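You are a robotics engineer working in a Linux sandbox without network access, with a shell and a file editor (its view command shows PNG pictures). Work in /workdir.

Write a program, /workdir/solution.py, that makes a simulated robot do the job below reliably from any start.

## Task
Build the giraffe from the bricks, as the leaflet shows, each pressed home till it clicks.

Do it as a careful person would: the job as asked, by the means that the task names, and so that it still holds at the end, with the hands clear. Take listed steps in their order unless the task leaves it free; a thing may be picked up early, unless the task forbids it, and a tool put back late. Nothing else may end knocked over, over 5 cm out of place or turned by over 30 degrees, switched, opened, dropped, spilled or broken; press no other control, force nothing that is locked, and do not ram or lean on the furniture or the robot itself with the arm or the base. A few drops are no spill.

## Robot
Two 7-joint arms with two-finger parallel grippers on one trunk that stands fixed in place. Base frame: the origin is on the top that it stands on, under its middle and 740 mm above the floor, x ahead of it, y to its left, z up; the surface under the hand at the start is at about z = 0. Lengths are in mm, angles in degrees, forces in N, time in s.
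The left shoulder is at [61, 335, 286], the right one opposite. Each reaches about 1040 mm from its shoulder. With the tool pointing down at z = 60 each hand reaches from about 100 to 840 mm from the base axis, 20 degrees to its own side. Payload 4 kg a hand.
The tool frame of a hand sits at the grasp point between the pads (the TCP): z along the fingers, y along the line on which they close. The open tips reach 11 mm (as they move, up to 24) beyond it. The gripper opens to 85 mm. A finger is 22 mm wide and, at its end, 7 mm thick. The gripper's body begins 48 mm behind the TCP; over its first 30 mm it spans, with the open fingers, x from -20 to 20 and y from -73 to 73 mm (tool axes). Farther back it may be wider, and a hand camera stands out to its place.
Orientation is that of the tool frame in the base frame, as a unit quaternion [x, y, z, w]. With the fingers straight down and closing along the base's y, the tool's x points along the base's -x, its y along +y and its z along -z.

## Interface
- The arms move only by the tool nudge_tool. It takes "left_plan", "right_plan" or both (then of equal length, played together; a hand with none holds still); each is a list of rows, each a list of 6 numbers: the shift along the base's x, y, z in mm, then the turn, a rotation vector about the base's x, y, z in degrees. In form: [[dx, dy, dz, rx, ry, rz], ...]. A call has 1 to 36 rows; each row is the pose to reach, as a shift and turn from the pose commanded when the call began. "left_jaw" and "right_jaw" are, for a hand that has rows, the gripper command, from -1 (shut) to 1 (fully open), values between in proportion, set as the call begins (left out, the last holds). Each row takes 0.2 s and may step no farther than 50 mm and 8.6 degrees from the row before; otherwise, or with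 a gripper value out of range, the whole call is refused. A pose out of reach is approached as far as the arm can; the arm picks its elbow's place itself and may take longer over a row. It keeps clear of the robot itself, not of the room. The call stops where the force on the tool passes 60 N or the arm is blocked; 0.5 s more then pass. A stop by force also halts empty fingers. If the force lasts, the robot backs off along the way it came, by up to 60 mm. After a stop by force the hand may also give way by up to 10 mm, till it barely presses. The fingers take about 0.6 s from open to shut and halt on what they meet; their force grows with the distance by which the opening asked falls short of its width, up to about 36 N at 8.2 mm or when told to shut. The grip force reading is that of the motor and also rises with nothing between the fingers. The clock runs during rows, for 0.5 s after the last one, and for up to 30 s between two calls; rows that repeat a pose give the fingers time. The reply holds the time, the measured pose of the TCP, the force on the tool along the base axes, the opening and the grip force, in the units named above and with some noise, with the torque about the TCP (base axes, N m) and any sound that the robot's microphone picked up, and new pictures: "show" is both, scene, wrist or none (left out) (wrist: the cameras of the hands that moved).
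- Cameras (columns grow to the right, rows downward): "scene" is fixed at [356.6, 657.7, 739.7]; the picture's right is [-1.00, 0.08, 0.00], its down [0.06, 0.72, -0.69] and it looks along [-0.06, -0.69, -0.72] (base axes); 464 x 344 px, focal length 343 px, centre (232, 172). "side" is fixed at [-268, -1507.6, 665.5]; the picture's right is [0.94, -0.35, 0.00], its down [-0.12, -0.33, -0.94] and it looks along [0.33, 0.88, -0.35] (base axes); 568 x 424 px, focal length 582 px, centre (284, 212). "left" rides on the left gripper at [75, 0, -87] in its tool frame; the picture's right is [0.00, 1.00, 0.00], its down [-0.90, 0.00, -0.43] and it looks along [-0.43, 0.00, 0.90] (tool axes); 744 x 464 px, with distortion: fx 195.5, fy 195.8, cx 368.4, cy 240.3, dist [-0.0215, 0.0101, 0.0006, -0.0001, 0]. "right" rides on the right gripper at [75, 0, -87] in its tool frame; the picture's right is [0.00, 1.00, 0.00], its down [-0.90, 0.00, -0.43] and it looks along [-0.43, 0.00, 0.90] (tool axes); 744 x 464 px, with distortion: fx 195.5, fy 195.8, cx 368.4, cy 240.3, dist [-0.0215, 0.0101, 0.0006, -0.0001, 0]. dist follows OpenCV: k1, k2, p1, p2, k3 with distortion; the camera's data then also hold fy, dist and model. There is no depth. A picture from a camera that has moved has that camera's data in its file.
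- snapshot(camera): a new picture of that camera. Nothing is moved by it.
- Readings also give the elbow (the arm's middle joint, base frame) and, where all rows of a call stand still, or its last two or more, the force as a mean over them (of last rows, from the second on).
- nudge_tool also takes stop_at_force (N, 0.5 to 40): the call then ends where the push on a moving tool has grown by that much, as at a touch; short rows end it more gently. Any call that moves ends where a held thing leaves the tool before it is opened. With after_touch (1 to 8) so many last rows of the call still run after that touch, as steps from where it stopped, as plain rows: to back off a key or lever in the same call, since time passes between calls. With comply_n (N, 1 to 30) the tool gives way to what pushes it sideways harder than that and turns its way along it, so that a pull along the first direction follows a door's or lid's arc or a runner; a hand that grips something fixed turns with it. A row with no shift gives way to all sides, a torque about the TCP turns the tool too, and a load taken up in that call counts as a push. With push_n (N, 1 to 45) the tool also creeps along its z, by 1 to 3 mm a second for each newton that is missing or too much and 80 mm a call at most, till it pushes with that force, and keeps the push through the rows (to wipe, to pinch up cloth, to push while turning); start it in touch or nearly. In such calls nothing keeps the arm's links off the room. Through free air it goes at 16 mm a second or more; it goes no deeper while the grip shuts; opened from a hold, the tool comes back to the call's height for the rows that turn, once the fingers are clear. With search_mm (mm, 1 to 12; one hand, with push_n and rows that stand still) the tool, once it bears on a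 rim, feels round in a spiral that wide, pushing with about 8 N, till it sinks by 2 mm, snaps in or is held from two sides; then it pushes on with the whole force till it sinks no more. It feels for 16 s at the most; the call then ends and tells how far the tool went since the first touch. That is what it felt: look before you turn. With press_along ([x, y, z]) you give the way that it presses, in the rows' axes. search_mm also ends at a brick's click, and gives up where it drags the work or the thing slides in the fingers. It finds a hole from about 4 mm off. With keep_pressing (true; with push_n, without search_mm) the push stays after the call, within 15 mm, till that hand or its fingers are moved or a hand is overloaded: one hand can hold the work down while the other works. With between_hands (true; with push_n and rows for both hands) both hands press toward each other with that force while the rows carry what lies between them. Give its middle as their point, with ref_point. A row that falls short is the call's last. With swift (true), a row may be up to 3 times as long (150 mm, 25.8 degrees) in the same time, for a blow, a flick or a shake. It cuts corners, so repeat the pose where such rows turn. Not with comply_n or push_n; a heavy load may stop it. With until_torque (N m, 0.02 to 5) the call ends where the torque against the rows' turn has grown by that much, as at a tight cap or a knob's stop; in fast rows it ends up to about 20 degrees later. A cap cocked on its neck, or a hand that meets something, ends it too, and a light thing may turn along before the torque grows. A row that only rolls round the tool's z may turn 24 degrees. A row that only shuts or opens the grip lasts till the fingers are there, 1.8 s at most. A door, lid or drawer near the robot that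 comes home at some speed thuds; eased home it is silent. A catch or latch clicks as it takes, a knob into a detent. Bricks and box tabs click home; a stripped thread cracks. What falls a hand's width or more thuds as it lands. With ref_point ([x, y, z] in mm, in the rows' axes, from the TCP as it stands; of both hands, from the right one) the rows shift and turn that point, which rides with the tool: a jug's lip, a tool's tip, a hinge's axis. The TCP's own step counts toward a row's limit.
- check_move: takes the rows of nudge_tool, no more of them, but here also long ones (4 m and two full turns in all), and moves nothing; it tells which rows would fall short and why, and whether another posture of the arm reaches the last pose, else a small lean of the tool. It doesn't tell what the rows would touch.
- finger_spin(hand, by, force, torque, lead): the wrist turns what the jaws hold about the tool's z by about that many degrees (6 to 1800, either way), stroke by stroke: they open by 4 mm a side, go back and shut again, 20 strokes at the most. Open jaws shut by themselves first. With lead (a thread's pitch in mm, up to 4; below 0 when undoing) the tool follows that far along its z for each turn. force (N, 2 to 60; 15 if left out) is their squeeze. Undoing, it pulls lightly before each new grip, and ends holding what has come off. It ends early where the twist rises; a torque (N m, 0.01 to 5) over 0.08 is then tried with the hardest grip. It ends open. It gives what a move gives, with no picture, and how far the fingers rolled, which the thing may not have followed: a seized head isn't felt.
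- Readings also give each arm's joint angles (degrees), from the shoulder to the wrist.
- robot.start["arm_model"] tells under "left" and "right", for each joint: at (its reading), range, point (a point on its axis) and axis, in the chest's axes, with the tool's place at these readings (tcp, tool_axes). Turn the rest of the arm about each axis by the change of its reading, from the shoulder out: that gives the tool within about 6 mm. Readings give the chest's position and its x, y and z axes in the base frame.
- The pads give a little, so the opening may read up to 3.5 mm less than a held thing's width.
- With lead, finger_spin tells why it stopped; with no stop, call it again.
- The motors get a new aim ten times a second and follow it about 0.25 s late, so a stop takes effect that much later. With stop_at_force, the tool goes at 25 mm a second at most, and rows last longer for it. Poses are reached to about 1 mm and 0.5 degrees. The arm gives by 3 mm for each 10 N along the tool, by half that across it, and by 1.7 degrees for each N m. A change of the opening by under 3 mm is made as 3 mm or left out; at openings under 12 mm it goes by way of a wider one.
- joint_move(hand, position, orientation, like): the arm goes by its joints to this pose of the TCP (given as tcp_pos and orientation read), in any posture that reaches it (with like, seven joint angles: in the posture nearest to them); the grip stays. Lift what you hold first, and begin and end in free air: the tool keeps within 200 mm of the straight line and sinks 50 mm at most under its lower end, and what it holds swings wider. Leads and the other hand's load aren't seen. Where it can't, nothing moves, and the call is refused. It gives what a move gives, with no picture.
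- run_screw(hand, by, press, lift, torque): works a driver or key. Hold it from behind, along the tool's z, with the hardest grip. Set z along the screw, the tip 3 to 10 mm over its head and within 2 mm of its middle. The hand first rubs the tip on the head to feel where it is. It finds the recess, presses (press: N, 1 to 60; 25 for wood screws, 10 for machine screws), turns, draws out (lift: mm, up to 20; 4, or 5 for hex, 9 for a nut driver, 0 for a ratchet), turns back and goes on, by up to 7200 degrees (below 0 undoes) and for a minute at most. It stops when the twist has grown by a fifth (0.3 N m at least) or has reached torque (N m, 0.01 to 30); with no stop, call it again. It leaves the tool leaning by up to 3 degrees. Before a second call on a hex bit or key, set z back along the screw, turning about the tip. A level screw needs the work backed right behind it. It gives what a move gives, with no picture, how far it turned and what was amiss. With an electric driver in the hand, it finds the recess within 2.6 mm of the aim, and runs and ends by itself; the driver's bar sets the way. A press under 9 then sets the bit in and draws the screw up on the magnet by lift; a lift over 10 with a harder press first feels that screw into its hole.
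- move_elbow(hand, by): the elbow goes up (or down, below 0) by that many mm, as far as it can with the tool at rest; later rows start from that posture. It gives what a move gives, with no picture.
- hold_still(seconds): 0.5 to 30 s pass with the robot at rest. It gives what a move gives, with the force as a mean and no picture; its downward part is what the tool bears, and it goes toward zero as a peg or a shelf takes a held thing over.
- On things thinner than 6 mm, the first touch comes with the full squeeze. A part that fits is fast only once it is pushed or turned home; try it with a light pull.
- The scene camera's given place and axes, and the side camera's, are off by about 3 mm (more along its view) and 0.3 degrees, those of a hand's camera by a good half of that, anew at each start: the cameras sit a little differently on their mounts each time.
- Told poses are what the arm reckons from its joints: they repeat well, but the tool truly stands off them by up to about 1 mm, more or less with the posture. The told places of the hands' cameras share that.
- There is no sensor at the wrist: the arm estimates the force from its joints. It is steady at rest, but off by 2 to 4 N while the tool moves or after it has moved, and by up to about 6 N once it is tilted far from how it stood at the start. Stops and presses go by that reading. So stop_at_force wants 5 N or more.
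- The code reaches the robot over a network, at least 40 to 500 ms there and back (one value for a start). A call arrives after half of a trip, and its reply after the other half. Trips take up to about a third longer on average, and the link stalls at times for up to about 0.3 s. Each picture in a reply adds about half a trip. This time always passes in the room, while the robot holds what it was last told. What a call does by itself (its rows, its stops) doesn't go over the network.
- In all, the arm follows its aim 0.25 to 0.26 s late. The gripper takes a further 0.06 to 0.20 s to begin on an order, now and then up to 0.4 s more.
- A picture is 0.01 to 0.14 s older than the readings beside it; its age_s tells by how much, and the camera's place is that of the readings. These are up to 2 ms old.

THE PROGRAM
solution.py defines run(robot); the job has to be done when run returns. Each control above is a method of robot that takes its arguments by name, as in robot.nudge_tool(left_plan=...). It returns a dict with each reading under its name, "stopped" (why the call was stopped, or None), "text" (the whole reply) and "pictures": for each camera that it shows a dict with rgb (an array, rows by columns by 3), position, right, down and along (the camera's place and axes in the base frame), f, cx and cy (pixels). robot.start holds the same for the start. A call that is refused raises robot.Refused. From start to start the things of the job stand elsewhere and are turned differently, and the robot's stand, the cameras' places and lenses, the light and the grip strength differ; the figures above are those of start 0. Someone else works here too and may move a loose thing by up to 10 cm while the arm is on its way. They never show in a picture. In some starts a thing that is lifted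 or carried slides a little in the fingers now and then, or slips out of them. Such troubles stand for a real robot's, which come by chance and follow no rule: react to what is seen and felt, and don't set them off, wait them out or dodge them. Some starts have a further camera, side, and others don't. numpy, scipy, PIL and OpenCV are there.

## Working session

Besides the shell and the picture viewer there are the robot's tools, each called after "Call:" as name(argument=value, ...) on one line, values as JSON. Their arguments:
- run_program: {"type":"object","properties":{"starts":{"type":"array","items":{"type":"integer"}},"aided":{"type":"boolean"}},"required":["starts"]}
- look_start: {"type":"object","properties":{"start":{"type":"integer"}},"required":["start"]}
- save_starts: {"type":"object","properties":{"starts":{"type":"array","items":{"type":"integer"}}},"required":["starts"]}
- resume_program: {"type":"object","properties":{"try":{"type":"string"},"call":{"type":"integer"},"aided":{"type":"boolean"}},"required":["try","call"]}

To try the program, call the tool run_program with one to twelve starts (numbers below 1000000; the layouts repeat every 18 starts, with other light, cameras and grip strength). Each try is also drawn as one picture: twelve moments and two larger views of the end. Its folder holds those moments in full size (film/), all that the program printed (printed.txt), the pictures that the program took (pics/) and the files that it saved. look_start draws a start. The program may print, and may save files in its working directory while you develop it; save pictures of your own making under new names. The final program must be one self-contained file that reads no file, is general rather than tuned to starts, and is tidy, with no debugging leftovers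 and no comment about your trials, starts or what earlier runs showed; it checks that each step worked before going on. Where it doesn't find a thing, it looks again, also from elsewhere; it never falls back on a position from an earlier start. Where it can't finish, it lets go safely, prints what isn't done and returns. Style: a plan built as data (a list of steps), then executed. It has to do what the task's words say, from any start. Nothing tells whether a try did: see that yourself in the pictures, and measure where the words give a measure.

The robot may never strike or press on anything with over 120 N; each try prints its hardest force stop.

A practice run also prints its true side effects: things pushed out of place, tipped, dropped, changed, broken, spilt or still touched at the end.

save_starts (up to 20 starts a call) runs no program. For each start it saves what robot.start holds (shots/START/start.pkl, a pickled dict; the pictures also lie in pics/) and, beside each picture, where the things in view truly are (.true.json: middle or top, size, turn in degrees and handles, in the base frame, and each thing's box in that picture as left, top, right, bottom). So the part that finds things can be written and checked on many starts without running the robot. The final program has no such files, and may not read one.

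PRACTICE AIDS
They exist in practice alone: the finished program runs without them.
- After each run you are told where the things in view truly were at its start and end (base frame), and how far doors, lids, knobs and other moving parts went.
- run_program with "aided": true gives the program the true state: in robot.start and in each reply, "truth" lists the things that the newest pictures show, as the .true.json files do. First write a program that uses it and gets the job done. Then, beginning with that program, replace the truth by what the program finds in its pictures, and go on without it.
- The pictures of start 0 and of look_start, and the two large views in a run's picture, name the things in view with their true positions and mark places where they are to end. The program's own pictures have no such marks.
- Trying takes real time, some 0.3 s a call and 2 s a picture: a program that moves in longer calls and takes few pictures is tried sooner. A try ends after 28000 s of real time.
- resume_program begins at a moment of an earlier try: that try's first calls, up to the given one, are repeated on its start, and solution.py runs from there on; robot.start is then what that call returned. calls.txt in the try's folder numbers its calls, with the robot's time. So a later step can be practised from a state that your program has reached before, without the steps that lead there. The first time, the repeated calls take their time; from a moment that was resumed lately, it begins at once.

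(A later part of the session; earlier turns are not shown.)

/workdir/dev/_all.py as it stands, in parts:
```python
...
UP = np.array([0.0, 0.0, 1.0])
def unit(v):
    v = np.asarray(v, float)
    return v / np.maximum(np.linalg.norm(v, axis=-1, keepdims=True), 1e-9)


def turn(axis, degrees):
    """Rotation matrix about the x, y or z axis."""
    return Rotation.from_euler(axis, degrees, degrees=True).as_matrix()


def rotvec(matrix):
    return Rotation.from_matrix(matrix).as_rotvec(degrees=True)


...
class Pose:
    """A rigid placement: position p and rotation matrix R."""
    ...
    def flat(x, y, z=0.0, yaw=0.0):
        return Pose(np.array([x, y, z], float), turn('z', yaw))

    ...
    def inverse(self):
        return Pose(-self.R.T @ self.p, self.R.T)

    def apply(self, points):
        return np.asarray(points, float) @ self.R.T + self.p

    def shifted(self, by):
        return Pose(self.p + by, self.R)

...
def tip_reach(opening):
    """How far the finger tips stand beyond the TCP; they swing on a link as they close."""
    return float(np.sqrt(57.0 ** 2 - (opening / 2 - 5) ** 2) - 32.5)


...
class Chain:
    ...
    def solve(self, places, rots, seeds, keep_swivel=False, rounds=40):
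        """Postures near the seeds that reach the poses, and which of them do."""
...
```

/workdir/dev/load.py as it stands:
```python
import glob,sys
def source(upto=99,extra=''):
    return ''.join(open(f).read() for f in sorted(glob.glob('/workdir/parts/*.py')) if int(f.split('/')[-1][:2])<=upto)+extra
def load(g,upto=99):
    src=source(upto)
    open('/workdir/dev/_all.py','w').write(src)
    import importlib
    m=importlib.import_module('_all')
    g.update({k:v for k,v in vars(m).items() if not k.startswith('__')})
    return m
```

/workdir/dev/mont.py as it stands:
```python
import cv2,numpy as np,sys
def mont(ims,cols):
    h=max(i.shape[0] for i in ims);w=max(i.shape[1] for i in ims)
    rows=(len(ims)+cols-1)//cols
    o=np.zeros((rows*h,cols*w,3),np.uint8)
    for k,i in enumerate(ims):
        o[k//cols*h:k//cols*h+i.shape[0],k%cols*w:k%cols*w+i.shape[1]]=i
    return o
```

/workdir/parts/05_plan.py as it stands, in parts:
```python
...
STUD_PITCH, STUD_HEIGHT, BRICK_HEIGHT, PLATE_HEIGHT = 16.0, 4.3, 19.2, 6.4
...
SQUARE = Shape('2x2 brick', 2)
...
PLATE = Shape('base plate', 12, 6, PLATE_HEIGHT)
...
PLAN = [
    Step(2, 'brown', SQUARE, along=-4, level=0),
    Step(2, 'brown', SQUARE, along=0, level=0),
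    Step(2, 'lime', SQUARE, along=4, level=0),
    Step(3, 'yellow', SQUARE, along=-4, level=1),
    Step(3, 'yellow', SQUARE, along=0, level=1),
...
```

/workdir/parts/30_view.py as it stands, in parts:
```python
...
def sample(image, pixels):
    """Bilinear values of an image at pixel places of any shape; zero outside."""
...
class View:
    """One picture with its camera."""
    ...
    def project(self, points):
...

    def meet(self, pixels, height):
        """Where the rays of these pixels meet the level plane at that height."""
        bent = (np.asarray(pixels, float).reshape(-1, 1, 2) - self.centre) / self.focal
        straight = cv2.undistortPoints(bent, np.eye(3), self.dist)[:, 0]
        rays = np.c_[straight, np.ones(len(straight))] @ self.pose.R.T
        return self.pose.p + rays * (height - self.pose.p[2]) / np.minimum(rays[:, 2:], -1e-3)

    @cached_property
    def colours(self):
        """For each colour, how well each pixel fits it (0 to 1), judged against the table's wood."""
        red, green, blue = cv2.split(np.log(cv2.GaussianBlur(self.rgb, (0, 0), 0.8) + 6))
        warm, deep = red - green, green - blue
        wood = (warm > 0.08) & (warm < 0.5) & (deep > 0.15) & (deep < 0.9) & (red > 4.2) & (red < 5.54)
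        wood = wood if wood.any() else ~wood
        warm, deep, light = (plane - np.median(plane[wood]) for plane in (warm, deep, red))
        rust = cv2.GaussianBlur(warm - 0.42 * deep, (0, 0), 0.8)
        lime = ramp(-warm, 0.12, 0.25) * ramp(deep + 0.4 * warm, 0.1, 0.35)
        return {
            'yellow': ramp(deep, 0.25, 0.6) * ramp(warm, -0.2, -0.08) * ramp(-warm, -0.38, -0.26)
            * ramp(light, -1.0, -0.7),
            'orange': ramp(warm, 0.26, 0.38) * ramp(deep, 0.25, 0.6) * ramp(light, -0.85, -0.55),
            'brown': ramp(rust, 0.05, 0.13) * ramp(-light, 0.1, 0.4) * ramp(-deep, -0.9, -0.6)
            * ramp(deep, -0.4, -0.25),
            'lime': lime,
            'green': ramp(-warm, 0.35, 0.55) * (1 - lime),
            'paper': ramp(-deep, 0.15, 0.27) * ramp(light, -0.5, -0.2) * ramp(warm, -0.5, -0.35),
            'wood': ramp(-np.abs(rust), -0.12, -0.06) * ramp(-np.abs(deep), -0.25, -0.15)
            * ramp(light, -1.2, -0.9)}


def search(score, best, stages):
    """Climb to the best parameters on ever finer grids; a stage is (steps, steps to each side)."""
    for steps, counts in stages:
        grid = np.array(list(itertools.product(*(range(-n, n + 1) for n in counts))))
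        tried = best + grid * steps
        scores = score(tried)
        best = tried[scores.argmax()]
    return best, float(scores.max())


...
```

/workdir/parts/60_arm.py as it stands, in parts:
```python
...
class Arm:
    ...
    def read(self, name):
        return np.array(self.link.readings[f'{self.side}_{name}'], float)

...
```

```bash
cd /workdir; grep -v '^\(hover\|down\|close\|lift\|open\|up\|near\) ' runs/004_start0/printed.txt | sed "s/'stops so far[^']*'//; s/; the commanded pose is now the measured one//g" | cut -c1-210 | head -110
```

```text
  swing left 1 141 dt 8.8 err [-1.   0.3 -0.4 -0.6 -0.7  0.5  0.6] None cpu 0.0
  swing right 1 113 dt 5.8 err [-1.7  0.1 -2.9 -0.2  1.9  0.2 -1.5] None cpu 0.0
survey t=15.6 p=[225.2, 149.6, 200.0] F=[2.2, 0.5, 3.1] Fm=[2.22, 0.52, 3.12] w=85.3 []
  swing right 1 54 dt 3.9 err [ 0.2  0.2  0.4 -0.5 -0.   0.4  0.1] None cpu 0.0
  swing right 1 54 dt 3.6 err [ 0.7  0.2  0.6 -0.4 -0.1  0.4  0.4] None cpu 0.0
  swing left 1 158 dt 8.9 err [-1.6  0.3 -2.1  0.1  1.  -0.  -0.8] None cpu 0.0
survey t=32.9 p=[455.3, 250.4, 199.5] F=[-0.3, 1.7, 0.5] Fm=[-0.35, 1.78, 0.55] w=85.3 []
  swing left 1 80 dt 4.6 err [-2.2  0.2 -3.4 -0.2  1.7  0.2 -1.6] None cpu 0.0
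survey t=38.5 p=[224.8, -149.9, 200.3] F=[0.3, -0.3, 1.2] Fm=[0.25, -0.36, 1.25] w=85.3 []
  swing left 1 54 dt 3.9 err [ 1.   0.   1.2 -0.2 -0.   0.2  0. ] None cpu 0.0
  swing left 1 54 dt 3.7 err [ 0.   0.2  0.3 -0.4 -0.5  0.4  0.6] None cpu 0.0
  swing right 1 158 dt 9.0 err [-1.2  0.2 -1.6 -0.   0.7 -0.  -1. ] None cpu 0.0
survey t=56.1 p=[455.3, -250.2, 199.9] F=[1.9, -1.1, 2.4] Fm=[1.97, -0.91, 2.45] w=85.3 []
== leaflet step 2, brown 2x2 brick left [369.0, 5.0, 12.0] pitch 0
  swing right 1 158 dt 10.1 err [-1.1  0.4 -0.6 -0.8 -0.7  0.7  0.5] None cpu 0.0
  swing left 1 27 dt 3.0 err [-1.  -0.  -1.2  0.   0.5 -0.1 -0.6] None cpu 0.0
  swing left 1 27 dt 2.9 err [-0.9  0.1 -1.3 -0.3  1.2  0.2 -1.2] None cpu 0.0
  swing left 1 16 dt 1.7 err [-1.   0.1 -1.7 -0.1  1.6  0.  -1.7] None cpu 0.0
over t=82.2 p=[258.1, -26.2, 81.0] F=[0.5, 0.2, -0.2] Fm=[0.54, 0.24, -0.18] w=31.6 []
push t=88.2 p=[257.6, -51.4, 37.9] F=[-2.2, 8.7, 36.9] Fm=[-2.08, 6.53, 27.03] w=31.6 []
   dz [ 0.9 -0.5  1.1]
search t=106.1 p=[257.7, -48.4, 33.8] F=[2.4, 1.3, 8.0] Fm=[0.3, 0.81, 10.97] w=31.6 ['the left tool went since the first touch: [-0.3, 3.1, -3.4]']
   dz [ 1.   2.5 -3. ]
   truth [([258.0, -48.0, 19.0], 179.0, 1)] [260.  16.   0.] 88.0
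== leaflet step 2, brown 2x2 brick left [410.0, 87.0, 12.0] pitch 0
  swing left 1 26 dt 2.7 err [-0.4  0.  -0.7 -0.3  0.5  0.3 -0.4] None cpu 0.0
  swing left 1 21 dt 1.8 err [-1.8  0.1 -2.7 -0.1  2.6  0.1 -2.8] None cpu 0.0
over t=122.1 p=[261.0, 40.9, 81.7] F=[-0.7, 0.9, 0.0] Fm=[-0.67, 0.96, 0.05] w=31.6 []
push t=127.3 p=[260.7, 14.3, 37.9] F=[-3.5, 5.2, 36.8] Fm=[-3.0, 4.74, 28.24] w=31.6 []
   dz [ 0.7 -1.7  1.1]
search t=145.2 p=[263.2, 12.4, 37.9] F=[0.6, 1.9, 7.6] Fm=[0.09, 0.36, 8.86] w=31.6 ['the left tool went since the first touch: [2.5, -1.8, 0.0]']
   dz [ 3.2 -3.6  1.1]
   truth [([264.0, 12.0, 22.0], 88.0, 1)] [261.  16.   0.] 88.0
== leaflet step 2, lime 2x2 brick left [425.0, 339.0, 12.0] pitch 0
  swing left 1 188 dt 10.7 err [ 0.3 -0.   0.2  0.1 -0.1 -0.2 -0.1] None cpu 0.0
  swing left 1 54 dt 3.4 err [ 1.3 -0.   1.7 -0.1 -1.5  0.2  1.5] None cpu 0.0
over t=170.5 p=[262.7, 55.2, 82.0] F=[0.9, 1.3, 1.7] Fm=[0.84, 1.24, 1.73] w=31.6 []
push t=175.7 p=[263.7, 78.3, 38.1] F=[-2.4, 4.6, 37.1] Fm=[-2.2, 3.65, 28.2] w=31.6 []
   dz [ 0.5 -1.7  1.3]
search t=193.7 p=[266.7, 76.3, 38.0] F=[1.5, 1.6, 8.2] Fm=[0.32, 0.46, 8.67] w=31.6 ['the left tool went since the first touch: [2.7, -1.8, 0.0]']
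   dz [ 3.5 -3.7  1.2]
   truth [([267.0, 77.0, 22.0], -92.0, 1)] [263.  15.   0.] 88.0
== leaflet step 3, yellow 2x2 brick left [421.0, -106.0, 12.0] pitch 0
  swing left 1 149 dt 10.1 err [-0.9  0.  -1.5 -0.1  1.2  0.  -0.9] None cpu 0.0
  swing left 1 33 dt 2.4 err [-0.4  0.  -0.7 -0.1  0.7  0.3 -0.7] None cpu 0.0
over t=217.6 p=[261.6, -24.6, 98.7] F=[-0.1, 0.4, 0.1] Fm=[-0.18, 0.39, 0.07] w=31.6 []
push t=222.9 p=[261.4, -50.2, 53.0] F=[-6.3, 10.5, 40.5] Fm=[-3.73, 6.69, 26.11] w=31.6 ['heard: click, click']
   dz [ 0.6 -1.2 -0.5]
   truth [([262.0, -50.0, 37.0], 179.0, 0)] [264.  14.   0.] 88.0
== leaflet step 3, yellow 2x2 brick right [256.0, 255.0, 12.0] pitch 0
  swing left 1 30 dt 3.6 err [-0.6  0.  -0.3 -0.2 -0.7  0.2  0.6] None cpu 0.0
  swing left 1 30 dt 2.3 err [ 0.4  0.1  0.8 -0.5 -0.6  0.6  0.4] None cpu 0.0
  swing right 1 67 dt 4.4 err [-0.   0.  -0.2  0.1  0.1 -0.2  0.1] None cpu 0.0
  swing right 1 67 dt 4.3 err [ 1.  -0.3  1.9  0.5 -1.6 -0.6  1.1] None cpu 0.0
  swing right 1 44 dt 2.9 err [ 1.7 -0.   2.1 -0.1 -1.3  0.3  1.2] None cpu 0.0
over t=252.8 p=[264.7, 38.9, 98.5] F=[2.1, -0.6, 0.9] Fm=[1.95, -0.53, 1.22] w=31.6 []
push t=258.0 p=[264.3, 15.3, 60.7] F=[-4.3, -6.9, 38.5] Fm=[-3.4, -5.62, 33.18] w=31.6 []
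   dz [0.3 1.3 7.2]
search t=275.9 p=[266.4, 13.0, 60.3] F=[2.7, 3.0, 7.9] Fm=[1.33, 0.01, 9.66] w=31.6 ['the right tool went since the first touch: [2.1, -2.5, 0.0]']
   dz [ 2.4 -1.   6.8]
   truth [([266.0, 13.0, 46.0], 177.0, 1)] [266.  12.   0.] 88.0
== leaflet step 3, lime sloped brick left [366.0, -262.0, 12.0] pitch 0
  swing right 1 73 dt 4.9 err [-0.2  0.  -0.2  0.   0.  -0.  -0.1] None cpu 0.0
  swing right 1 73 dt 4.7 err [ 1.   0.1  0.5 -0.3  0.7  0.3 -0.4] None cpu 0.0
  swing left 1 35 dt 3.4 err [-0.7  0.3 -1.4 -0.7  1.1  0.6 -0.6] None cpu 0.0
  swing left 1 35 dt 3.3 err [-0.1 -0.1 -0.5  0.2  0.6 -0.2 -0.3] None cpu 0.0
  swing left 2 53 dt 3.8 err [-1.7  0.2 -2.3 -0.4  1.9  0.5 -1.7] None cpu 0.1
  swing left 2 31 dt 2.3 err [-1.8 -0.1 -1.9 -0.   1.  -0.  -1.1] None cpu 0.1
over t=309.6 p=[269.3, 100.7, 99.0] F=[-0.6, -0.5, 0.4] Fm=[-0.62, -0.49, 0.44] w=31.6 []
push t=314.9 p=[268.4, 75.8, 61.5] F=[-5.0, 7.1, 39.1] Fm=[-4.12, 6.66, 34.31] w=31.6 []
   dz [ 0.2 -0.2  8. ]
search t=332.8 p=[271.2, 72.9, 61.3] F=[1.6, 3.1, 7.5] Fm=[0.08, 0.4, 8.97] w=31.6 ['the left tool went since the first touch: [2.7, -2.6, 0.0]']
   dz [ 3.  -3.1  7.8]
   truth [([272.0, 75.0, 46.0], 86.0, 1)] [271.   8.   0.] 88.0
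== leaflet step 4, yellow 2x6 brick right [133.0, 110.0, 12.0] pitch 0
  swing left 1 37 dt 3.7 err [ 2.3 -0.1  2.5  0.2 -0.2 -0.1  0.2] None cpu 0.0
  swing left 1 37 dt 2.8 err [ 0.4  0.1  0.5 -0.4 -0.2  0.5  0.2] None cpu 0.0
  swing right 1 40 dt 3.4 err [-1.4  0.1 -1.9 -0.2  1.   0.1 -0.8] None cpu 0.0
  swing right 1 41 dt 2.7 err [-0.4 -0.  -0.8  0.   1.2  0.  -0.9] None cpu 0.0
  swing right 2 57 dt 3.9 err [-0.9  0.1 -1.3 -0.2  1.5  0.3 -1.2] None cpu 0.1
  swing right 2 30 dt 2.5 err [-2.2  0.1 -2.7  0.   1.5 -0.1 -1.3] None cpu 0.1
over t=363.5 p=[269.0, -49.1, 117.5] F=[1.1, 0.0, 2.0] Fm=[1.18, 0.0, 1.95] w=31.6 []
push t=368.8 p=[270.6, -22.6, 74.9] F=[-3.0, -5.2, 34.4] Fm=[-2.92, -5.78, 31.14] w=31.6 []
   dz [0.7 1.4 2.2]
search t=377.4 p=[266.1, -25.3, 30.3] F=[0.6, -1.1, 3.4] Fm=[0.31, -0.62, 26.86] w=36.7 ['the right tool went since the first touch: [-4.5, -2.8, -44.4]', 'heard: pop, click', 'stopped in row 4 (right hand): it
   dz [ -3.8  -1.3 -42.4]
   truth [([268.0, -9.0, 102.0], 87.0, 11)] [268.   5.   0.] 88.0
== leaflet step 5, orange 2x2 brick right [350.0, 110.0, 12.0] pitch 0
  swing right 2 38 dt 4.4 err [ 0.8 -0.1  1.1  0.1 -0.6 -0.1  0.9] None cpu 0.4
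  swing right 2 37 dt 2.8 err [ 0.2  0.1  0.3 -0.  -0.2  0.   0.5] None cpu 0.4
  swing right 2 24 dt 2.3 err [-0.2  0.  -0.5  0.   0.7 -0.2 -0.9] None cpu 0.1
  swing right 2 51 dt 3.5 err [ 0.3  0.   0.2 -0.1 -0.1  0.1 -0.3] None cpu 0.1
over t=402.0 p=[265.8, -51.8, 136.9] F=[1.2, 0.6, 0.9] Fm=[1.23, 0.57, 0.93] w=35.4 []
push t=409.3 p=[343.8, 112.7, 72.8] F=[-1.0, -4.9, 21.0] Fm=[0.44, -1.84, 9.91] w=34.7 ['heard: click', ]
   dz [  0.5   0.2 -19.1]
   truth [] [375. 117.   0.] 8.0
== leaflet step 5, yellow sloped brick left [268.0, -125.0, 12.0] pitch 0
  swing right 1 34 dt 3.0 err [-0.4 -0.  -0.4  0.1 -0.1 -0.2 -0.1] None cpu 0.0
  swing right 1 34 dt 2.6 err [ 0.4  0.   0.   0.   0.6 -0.1 -0.5] None cpu 0.0
  swing left 1 32 dt 3.1 err [-1.  -0.  -1.5 -0.1  0.8  0.1 -0.7] None cpu 0.0
  swing left 1 33 dt 2.4 err [-1.2 -0.  -1.9 -0.1  1.7  0.2 -1.2] None cpu 0.0
  swing left 2 44 dt 3.3 err [-1.3 -0.1 -1.6  0.1  1.1 -0.1 -0.9] None cpu 0.1
  swing left 2 83 dt 5.1 err [ 0.6  0.1  1.1 -0.  -0.9  0.1  1. ] None cpu 0.1
over t=441.7 p=[336.5, 111.8, 136.7] F=[0.9, 0.3, 0.5] Fm=[0.93, 0.38, 0.58] w=31.6 []
push t=447.1 p=[309.9, 115.2, 66.6] F=[-4.7, 2.5, 38.6] Fm=[-1.95, 1.86, 18.72] w=31.3 []
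   dz [ -1.7   7.1 -25.3]
search t=465.2 p=[312.7, 113.2, 67.2] F=[0.2, 0.3, 9.9] Fm=[-0.37, 0.62, 8.69] w=31.3 ['the left tool went since the first touch: [2.7, -2.0, 0.7]', ]
   dz [  1.1   5.1 -24.7]
   truth [] [375. 117.   0.] 8.0
== leaflet step 5, yellow 2x2 brick right [404.0, 261.0, 12.0] pitch 0
```

View /workdir/runs/004_start0/film.png

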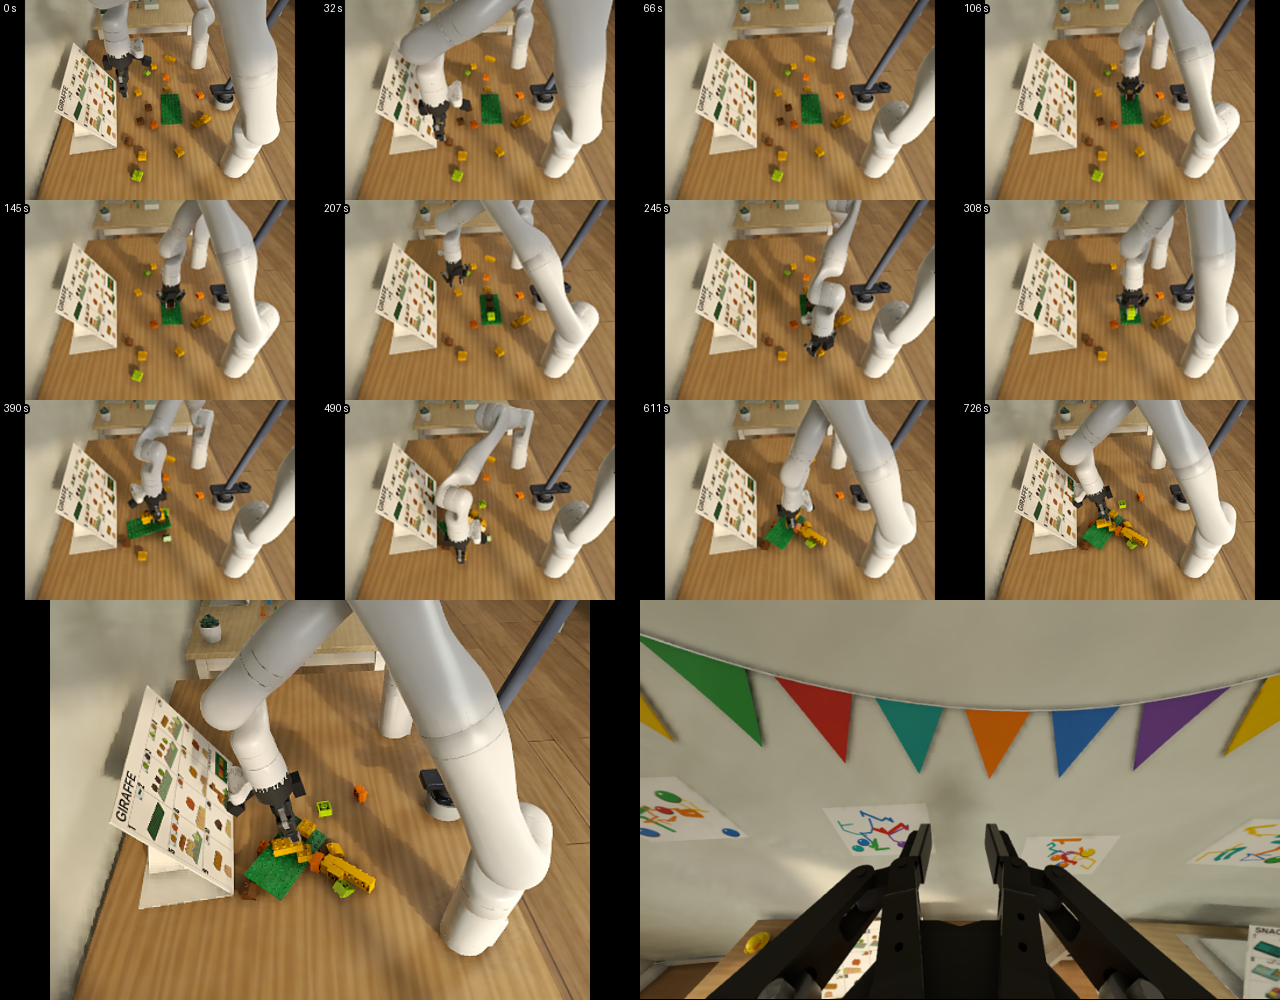

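```bash
cd /workdir; cat > dev/t6.py <<'E'
import sys,time;sys.path.insert(0,'dev')
from mont import *
import pickle
st,log=pickle.load(open('runs/004_start0/out.pkl','rb'))
print([(i,l[0],l[3].get('step')) for i,l in enumerate(log)])
def z(i,x0,y0,w,h,k):
    l=log[i];return cv2.resize(l[2]['pictures'][l[1]]['rgb'][y0:y0+h,x0:x0+w,::-1],None,fx=k,fy=k,interpolation=cv2.INTER_CUBIC)
cv2.imwrite('view/a.png',mont([z(26,310,215,120,100,4),z(25,310,160,120,100,4),z(38,310,215,120,100,4),z(45,250,120,240,200,2),z(49,250,120,240,200,2),z(53,250,120,240,200,2)],3))
E
python3 dev/t6.py
```

```text
[(0, 'survey', None), (1, 'survey', None), (2, 'survey', None), (3, 'survey', None), (4, 'hover', 0), (5, 'over', 0), (6, 'near', 0), (7, 'up', 0), (8, 'hover', 1), (9, 'over', 1), (10, 'near', 1), (11, 'up', 1), (12, 'hover', 2), (13, 'over', 2), (14, 'near', 2), (15, 'up', 2), (16, 'hover', 3), (17, 'over', 3), (18, 'near', 3), (19, 'up', 3), (20, 'hover', 4), (21, 'over', 4), (22, 'near', 4), (23, 'up', 4), (24, 'hover', 5), (25, 'over', 5), (26, 'near', 5), (27, 'up', 5), (28, 'hover', 6), (29, 'over', 6), (30, 'near', 6), (31, 'up', 6), (32, 'hover', 7), (33, 'over', 7), (34, 'near', 7), (35, 'up', 7), (36, 'hover', 8), (37, 'over', 8), (38, 'near', 8), (39, 'up', 8), (40, 'hover', 9), (41, 'over', 9), (42, 'near', 9), (43, 'up', 9), (44, 'hover', 10), (45, 'over', 10), (46, 'near', 10), (47, 'up', 10), (48, 'hover', 11), (49, 'over', 11), (50, 'near', 11), (51, 'up', 11), (52, 'hover', 12), (53, 'over', 12), (54, 'near', 12), (55, 'up', 12), (56, 'hover', 13), (57, 'over', 13), (58, 'near', 13), (59, 'up', 13)]
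```

View /workdir/view/a.png

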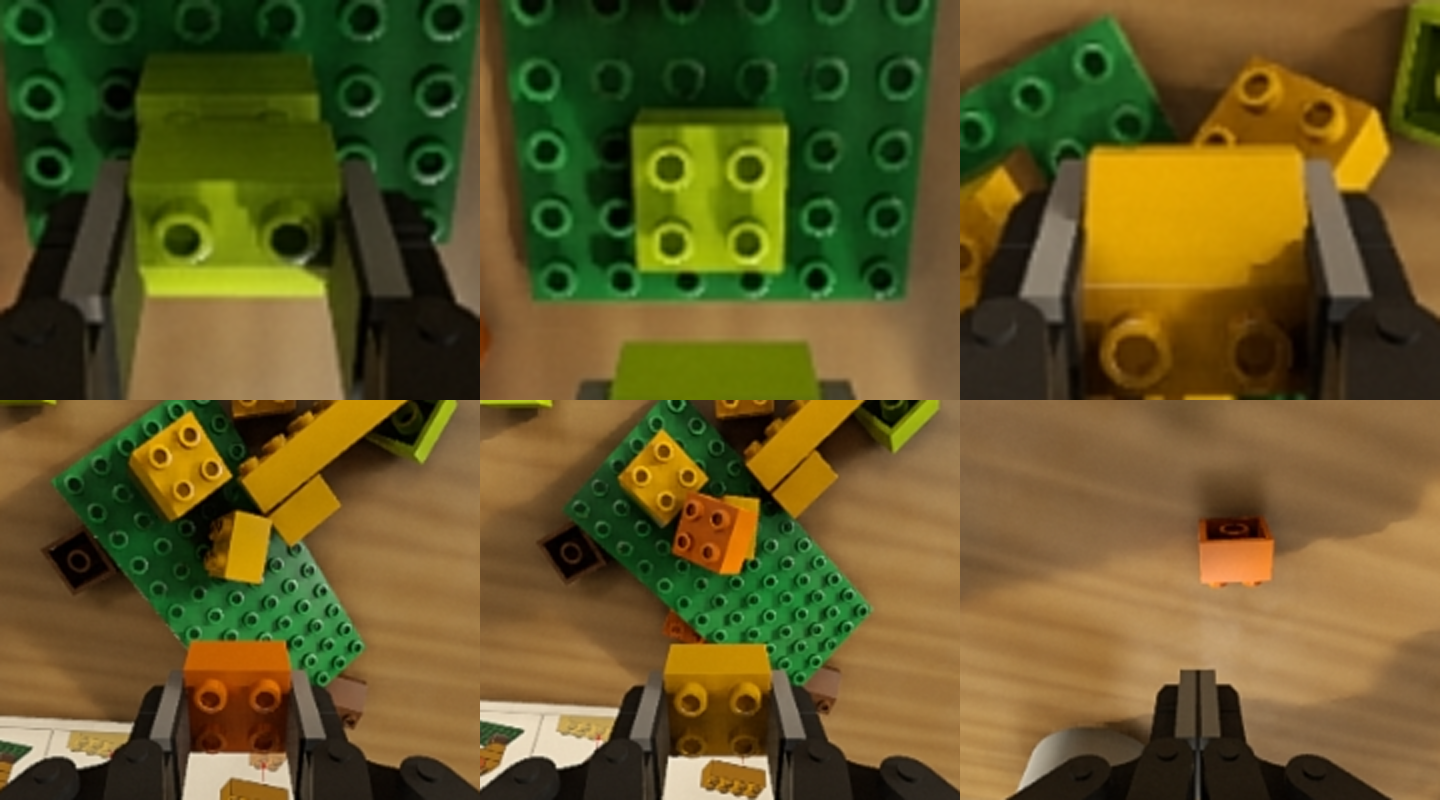

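```bash
cd /workdir; python3 - <<'E'
s=open('parts/30_view.py').read()
s=s.replace('''

def search(score''','''
    @cached_property
    def slopes(self):
        """The colour picture's derivatives along its columns and rows: 2 x 3 planes."""
        smooth = cv2.GaussianBlur(self.rgb, (0, 0), 0.6)
        return [cv2.Scharr(smooth, cv2.CV_32F, *order, scale=1 / 32) for order in ((1, 0), (0, 1))]

    @cached_property
    def grain(self):
        """The direction of edges as (cos, sin) of the doubled angle, long where they are clear."""
        dx, dy = self.slopes
        xx, yy, xy = (dx * dx).sum(2), (dy * dy).sum(2), (dx * dy).sum(2)
        floor = (2.0 + 0.02 * cv2.GaussianBlur(self.rgb.max(2), (0, 0), 2)) ** 2
        scale = floor + cv2.GaussianBlur(xx + yy, (0, 0), 1.2) / 2 + (xx + yy) / 2
        return cv2.GaussianBlur(np.dstack([(xx - yy) / scale, 2 * xy / scale]), (0, 0), 0.6)


def search(score''')
open('parts/30_view.py','w').write(s)
E
cat > parts/40_model.py <<'E'
# ---------------------------------------------------------------------------------------------
# Fitting the edges of a known shape to a picture
# ---------------------------------------------------------------------------------------------

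STUD_RADIUS, BORE_RADIUS, TUBE_RADIUS, WALL, SLOPE_LIP = 4.7, 3.2, 6.0, 2.0, 4.0
FACES = 10


@dataclass(eq=False)
class Model:
    """Points on edges with their directions, and the convex solids that may hide them."""
    points: np.ndarray
    tangents: np.ndarray
    solids: np.ndarray      # solid, face, (normal, distance from the origin)

    def at(self, pose):
        normals = self.solids[..., :3] @ pose.R.T
        solids = np.dstack([normals, self.solids[..., 3] + normals @ pose.p])
        return Model(pose.apply(self.points), self.tangents @ pose.R.T, solids)

    def only(self, keep):
        return Model(self.points[keep], self.tangents[keep], self.solids)

    @staticmethod
    def join(models):
        return Model(*(np.concatenate([getattr(model, name) for model in models])
                       for name in ('points', 'tangents', 'solids')))


NO_SOLIDS = np.zeros((0, FACES, 4))


def solid(normals, corners, shrink=0.0):
    """The convex hull of the corners, given the normals of its faces."""
    normals = np.resize(unit(normals), (FACES, 3))
    return np.c_[normals, (normals @ np.transpose(corners)).max(1) - shrink]


def box_solid(low, high, pose=Pose.flat(0, 0)):
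    corners = pose.apply(list(itertools.product(*zip(low, high))))
    return solid(np.vstack([pose.R.T, -pose.R.T]), corners)


def hidden(points, eye, solids):
    """Which points have one of the solids between them and the eye."""
    blocked = np.zeros(len(points), bool)
    for faces in solids:
        outside = points @ faces[:, :3].T - faces[:, 3]
        rate = (eye - points) @ faces[:, :3].T + 1e-9
        crossing = -outside / rate
        blocked |= (np.where(rate < 0, crossing, 0).max(1).clip(0)
                    < np.where(rate > 0, crossing, 1).min(1).clip(None, 1))
    return blocked


@lru_cache
def corners_of(shape):
    """The corners of the brick's body: its side profile at both sides."""
    x, y, z = shape.size * [0.5, 0.5, 1]
    front = [(x, SLOPE_LIP), (0, z)] if shape.sloped else [(x, z)]
    return np.array([[(a, side, b) for a, b in [(-x, 0), (x, 0), *front, (-x, z)]] for side in (-y, y)])


@lru_cache
def studs_of(shape):
    """The middles of the studs' feet."""
    xs, ys = ((np.arange(n) - (n - 1) / 2) * STUD_PITCH for n in (shape.length, shape.width))
    return np.array([(x, y, shape.height) for x in xs for y in ys if x < 0 or not shape.sloped])


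@lru_cache
def model_of(shape):
    points, tangents = [], []

    def line(a, b):
        count = max(int(np.linalg.norm(b - a) / 2), 2)
        points.append(a + np.outer((np.arange(count) + 0.5) / count, b - a))
        tangents.append(np.tile(unit(b - a), (count, 1)))

    def ring(centre, radius, count):
        angle = (np.arange(count) + 0.5) * 2 * np.pi / count
        points.append(centre + radius * np.c_[np.cos(angle), np.sin(angle), 0 * angle])
        tangents.append(np.c_[-np.sin(angle), np.cos(angle), 0 * angle])
        return points[-1]

    near, far = corners_of(shape)
    for a, b in [*zip(near, far), *zip(near, np.roll(near, 1, 0)), *zip(far, np.roll(far, 1, 0))]:
        line(a, b)
    normals = np.cross(np.roll(near, -1, 0) - near, [0, 1, 0])
    solids = [solid([*-normals, (0, 1, 0), (0, -1, 0)], [*near, *far], shrink=0.15)]
    octagon = [turn('z', 45 * i)[0] for i in range(8)] + [UP, -UP]
    for foot in studs_of(shape):
        top = foot + STUD_HEIGHT * UP
        ring(top, BORE_RADIUS, 12)
        rims = [*ring(top, STUD_RADIUS, 12), *ring(foot, STUD_RADIUS, 8)]
        solids.append(solid(octagon, rims, shrink=0.3))
    rim = np.array([(-1, -1, 0), (1, -1, 0), (1, 1, 0), (-1, 1, 0)]) * (shape.size / 2 - WALL)
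    for a, b in zip(rim, np.roll(rim, 1, 0)):
        line(a, b)
    for x in (np.arange(shape.length - 1) - (shape.length - 2) / 2) * STUD_PITCH:
        ring([x, 0, 0], TUBE_RADIUS, 16)
    return Model(np.vstack(points), np.vstack(tangents), np.array(solids))


def hand_solids(tool, opening):
    """The parts of the gripper that its own camera sees."""
    y, tip = opening / 2, tip_reach(opening)
    parts = [((-12, y - 0.4, tip - 40), (12, y + 9, tip + 1)), ((-14, y - 1, tip - 60), (15, y + 16, tip - 24)),
             ((-21, y / 2 + 4, -90), (21, y / 2 + 56, tip - 42))]
    parts += [((x0, -y1, z0), (x1, -y0, z1)) for (x0, y0, z0), (x1, y1, z1) in parts]
    parts.append(((-30, -50, -130), (24, 50, -55)))
    return np.array([box_solid(low, high, tool) for low, high in parts])


def visible(view, model, pose, others):
    """The part of a model that the camera sees when it stands at that pose."""
    world = pose.apply(model.points)
    pixels = view.project(world)
    keep = ((pixels > 3) & (pixels < view.size - 4)).all(1)
    keep[keep] = ~hidden(world[keep], view.pose.p, others)
    keep[keep] = ~hidden(model.points[keep], pose.inverse().apply(view.pose.p), model.solids)
    return model.only(keep)


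def edge_pixels(view, model, pose):
    """The model's edge points in the picture, and the normals of the edges there."""
    pixels = view.project(pose.apply(model.points))
    along = unit(view.project(pose.apply(model.points + 0.1 * model.tangents)) - pixels)
    return pixels, along[:, ::-1] * [1, -1]


def agreement(view, pixels, normals):
    """How well the picture's edges run along the expected ones, point by point (-1 to 1)."""
    doubled = np.c_[normals[:, 0] ** 2 - normals[:, 1] ** 2, 2 * normals[:, 0] * normals[:, 1]]
    return (sample(view.grain, pixels) * doubled).sum(-1)


def twisted(pose, frame, twist):
    """A pose shifted and turned about its own origin by a twist given in the frame's axes."""
    spin = Rotation.from_rotvec(frame @ twist[3:], degrees=True).as_matrix()
    return Pose(pose.p + frame @ twist[:3], spin @ pose.R)


def refine(view, model, guess, play, others, frame=np.eye(3), reaches=(2.0, 1.5, 1.2, 1.0, 1.0)):
    """Draw a model onto the nearest edges. Play is the leeway of the guess: 3 shifts, 3 turns.

    Gives the pose and the mean agreement of the edges there.
    """
    seen = visible(view, model, guess, others)
    if len(seen.points) < 20:
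        return guess, 0.0
    twist, stiffness = np.zeros(6), np.diag(1 / np.square(play))
    for reach in reaches:
        pixels, normals = edge_pixels(view, seen, twisted(guess, frame, twist))
        offsets = np.linspace(-reach, reach, 17)
        probes = pixels[:, None] + offsets[:, None] * normals[:, None]
        dx, dy = (sample(plane, probes) for plane in view.slopes)
        nx, ny = normals[:, 0, None, None], normals[:, 1, None, None]
        strength = (np.linalg.norm(dx * nx + dy * ny, axis=2)
                    - 0.5 * np.linalg.norm(dx * ny - dy * nx, axis=2)).clip(0)
        peak = strength.argmax(1)
        top = strength.max(1)
        near_top = (strength - 0.8 * top[:, None]).clip(0) + 1e-9
        miss = (near_top * offsets).sum(1) / near_top.sum(1)
        weight = (top ** 2 / (top ** 2 + 5.0 ** 2) * (peak > 0) * (peak < len(offsets) - 1)
                  / (1 + (miss / (0.45 * reach)) ** 2))
        jac = np.stack([((view.project(twisted(guess, frame, twist + 0.01 * axis).apply(seen.points))
                          - pixels) * normals).sum(1) / 0.01 for axis in np.eye(6)], 1)
        weighted = jac.T * weight / 0.6 ** 2
        twist = twist + np.linalg.solve(weighted @ jac + stiffness, weighted @ miss - stiffness @ twist)
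    pose = twisted(guess, frame, twist)
    return pose, float(agreement(view, *edge_pixels(view, seen, pose)).mean())


def slide(view, model, guess, others, steps, counts, frame=np.eye(3)):
    """The shift of a model, on a grid along the frame's axes, at which its edges agree best."""
    seen = visible(view, model, guess, others)
    if len(seen.points) < 20:
        return guess, -1.0
    seen = seen.only(slice(None, None, len(seen.points) // 400 + 1))
    normals = edge_pixels(view, seen, guess)[1]
    world = guess.apply(seen.points)

    def score(shifts):
        return agreement(view, view.project(world + (shifts @ frame.T)[:, None]), normals).mean(1)

    shift, best = search(score, np.zeros(3), [(steps, counts)])
    return guess.shifted(frame @ shift), best


E
cat > dev/vis.py <<'E'
import cv2,numpy as np
def overlay(g,view,items,others,box=None,k=5,pad=8):
    pts=[]
    for m,p in items:
        s=g['visible'](view,m,p,others);pts.append(view.project(p.apply(s.points)))
    allp=np.vstack(pts)
    if box is None:
        if not len(allp): return np.zeros((10,10,3),'u1')
        lo=np.maximum(allp.min(0).astype(int)-pad,0);hi=allp.max(0).astype(int)+pad;box=(*lo,*hi)
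    x0,y0,x1,y1=box
    im=cv2.resize(view.rgb[y0:y1,x0:x1,::-1].astype('u1'),None,fx=k,fy=k,interpolation=cv2.INTER_CUBIC)
    for u in allp: cv2.circle(im,tuple((((u-[x0,y0]+.5)*k-.5)*16).astype(int).tolist()),14,(255,0,255),-1,cv2.LINE_AA,4)
    return im
def toolof(g,r,h):
    return g['Pose'](np.array(r[h+'_tcp_pos']),g['Rotation'].from_quat(r[h+'_orientation']).as_matrix()),r[h+'_grip_width']
E
cat > dev/t7.py <<'E'
import sys,time;sys.path.insert(0,'dev')
from load import *;M=load(globals());G=vars(M)
from mont import *
from vis import *
import pickle
st,log=pickle.load(open('runs/004_start0/out.pkl','rb'))
ims=[];np.set_printoptions(suppress=True,precision=2,linewidth=200)
for i,(tag,h,r,kw) in enumerate(log[:31]):
    v=View(r['pictures'][h]);tool,w=toolof(G,r,h);hs=hand_solids(tool,w);t0=time.time()
    out=f'{i} {tag} {h}';items=[]
    if 'grip' in kw:
        s=PLAN[kw['step']];B=tool@Pose(*kw['grip']).inverse();m=model_of(s.shape)
        g,_=slide(v,m,B,hs,(1,1,1),(4,3,3),tool.R)
        P,sc=refine(v,m,g,(5,3,3,.5,3,.5),hs,tool.R)
        out+=f' held {tool.R.T@(P.p-B.p)} {tool.R.T@rotvec(P.R@B.R.T)} {sc:.2f}';items.append((m,P))
        if i in(5,13,26,29): ims.append(overlay(G,v,items,hs,(320,215,420,310),4))
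        hs=np.concatenate([hs,m.at(P).solids])
    t=[t for t in r['truth'] if 'plate' in t['name']]
    if t and tag in('over','near','up'):
        B=Pose.flat(*t[0]['centre'][:2],0,t[0]['yaw']);m=model_of(PLATE)
        hs=np.concatenate([hs]+[model_of(SQUARE).at(B@s.seat).solids for s in PLAN[:kw['step']+(tag=='up')]])
        g,_=slide(v,m,B,hs,(1,1,1),(4,4,2))
        P,sc=refine(v,m,g,(5,5,3,.5,.5,2),hs)
        out+=f' plate {P.p-B.p} {rotvec(P.R@B.R.T)} {sc:.2f} yaw {tool.yaw:.0f}'
        if i in(5,6): ims.append(overlay(G,v,[(m,P)],hs,(310,90,410,185),4))
    if tag!='survey' and tag!='hover':print(out,round(time.time()-t0,2))
cv2.imwrite('view/a.png',mont(ims,3))
E
python3 dev/t7.py
```

```text
5 over left held [0.04 1.23 4.71] [ 0.08  0.81 -0.17] 0.62 plate [-1.42 -0.3  -3.63] [-0.07 -0.23  0.11] 0.63 yaw -93 0.2
6 near left held [0.33 1.03 4.25] [ 0.05  0.59 -0.25] 0.63 plate [-1.2   0.15 -3.32] [ 0.31 -0.24  0.26] 0.62 yaw -93 0.12
7 up left plate [-1.74 -0.51 -3.88] [ 0.1  -0.28  0.12] 0.50 yaw -91 0.11
9 over left held [0.11 1.2  5.  ] [ 0.02  0.61 -0.08] 0.61 plate [-1.88 -0.34 -3.2 ] [ 0.  -0.5  0.3] 0.71 yaw -92 0.14
10 near left held [0.47 1.03 4.3 ] [ 0.15  0.72 -0.19] 0.60 plate [-1.8  -0.51 -3.16] [ 0.03 -0.27  0.25] 0.70 yaw -92 0.12
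11 up left plate [-1.84 -0.25 -3.8 ] [-0.18 -0.52  0.08] 0.60 yaw -91 0.12
13 over left held [ 1.68 -0.47  3.93] [ 0.13  0.97 -0.13] 0.72 plate [-1.15  1.22 -3.55] [-0.1  -0.43  0.2 ] 0.57 yaw 88 0.13
14 near left held [ 1.67 -0.33  4.08] [ 0.09  1.08 -0.11] 0.73 plate [-0.88  1.23 -3.32] [-0.25 -0.3   0.3 ] 0.60 yaw 88 0.1
15 up left plate [-0.87  1.16 -3.89] [ 0.06 -0.36  0.15] 0.47 yaw 89 0.11
17 over left held [0.18 0.92 3.09] [ 0.21  0.53 -0.33] 0.66 plate [-1.57 -0.13 -3.93] [-0.03 -0.76  0.07] 0.57 yaw -92 0.12
18 near left held [0.25 1.   2.88] [ 0.2   0.25 -0.28] 0.69 plate [-1.68 -0.06 -3.27] [ 0.24 -0.45  0.09] 0.56 yaw -92 0.11
19 up left plate [-1.67 -0.67 -4.26] [ 0.07 -0.28  0.21] 0.49 yaw -92 0.11
21 over right held [0.47 1.5  1.89] [-0.05  1.58  0.17] 0.71 plate [-1.51 -1.68 -0.03] [-0.19 -0.21  0.28] 0.62 yaw -92 0.14
22 near right held [0.59 1.91 1.08] [0.09 0.97 0.08] 0.73 plate [-1.71 -1.81  0.12] [-0.1  -0.23  0.32] 0.65 yaw -92 0.13
23 up right plate [-1.21 -1.04 -0.25] [-0.34 -0.28  0.23] 0.54 yaw -92 0.13
25 over left held [-2.36  0.9   4.66] [ 0.15 -0.6   0.18] 0.67 plate [-1.5  -0.18 -3.36] [-0.55 -0.42  0.35] 0.64 yaw -92 0.15
26 near left held [-1.81  1.15  4.36] [0.18 0.17 0.1 ] 0.58 plate [-1.44 -0.12 -3.5 ] [ 0.12 -0.26  0.32] 0.66 yaw -92 0.14
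27 up left plate [-2.   -1.08 -3.51] [-0.07 -0.15  0.16] 0.63 yaw -93 0.14
29 over right held [-0.25  0.81 -0.66] [-0.18 -0.01 -0.38] 0.71 plate [ 0.06 -1.07 -0.1 ] [-0.19 -0.54  0.1 ] 0.61 yaw 88 0.18
30 near right held [-0.57  1.05 -0.6 ] [-0.15  0.11 -0.25] 0.69 plate [ 0.12 -1.06 -0.12] [-0.3  -0.56  0.12] 0.66 yaw 88 0.15
```

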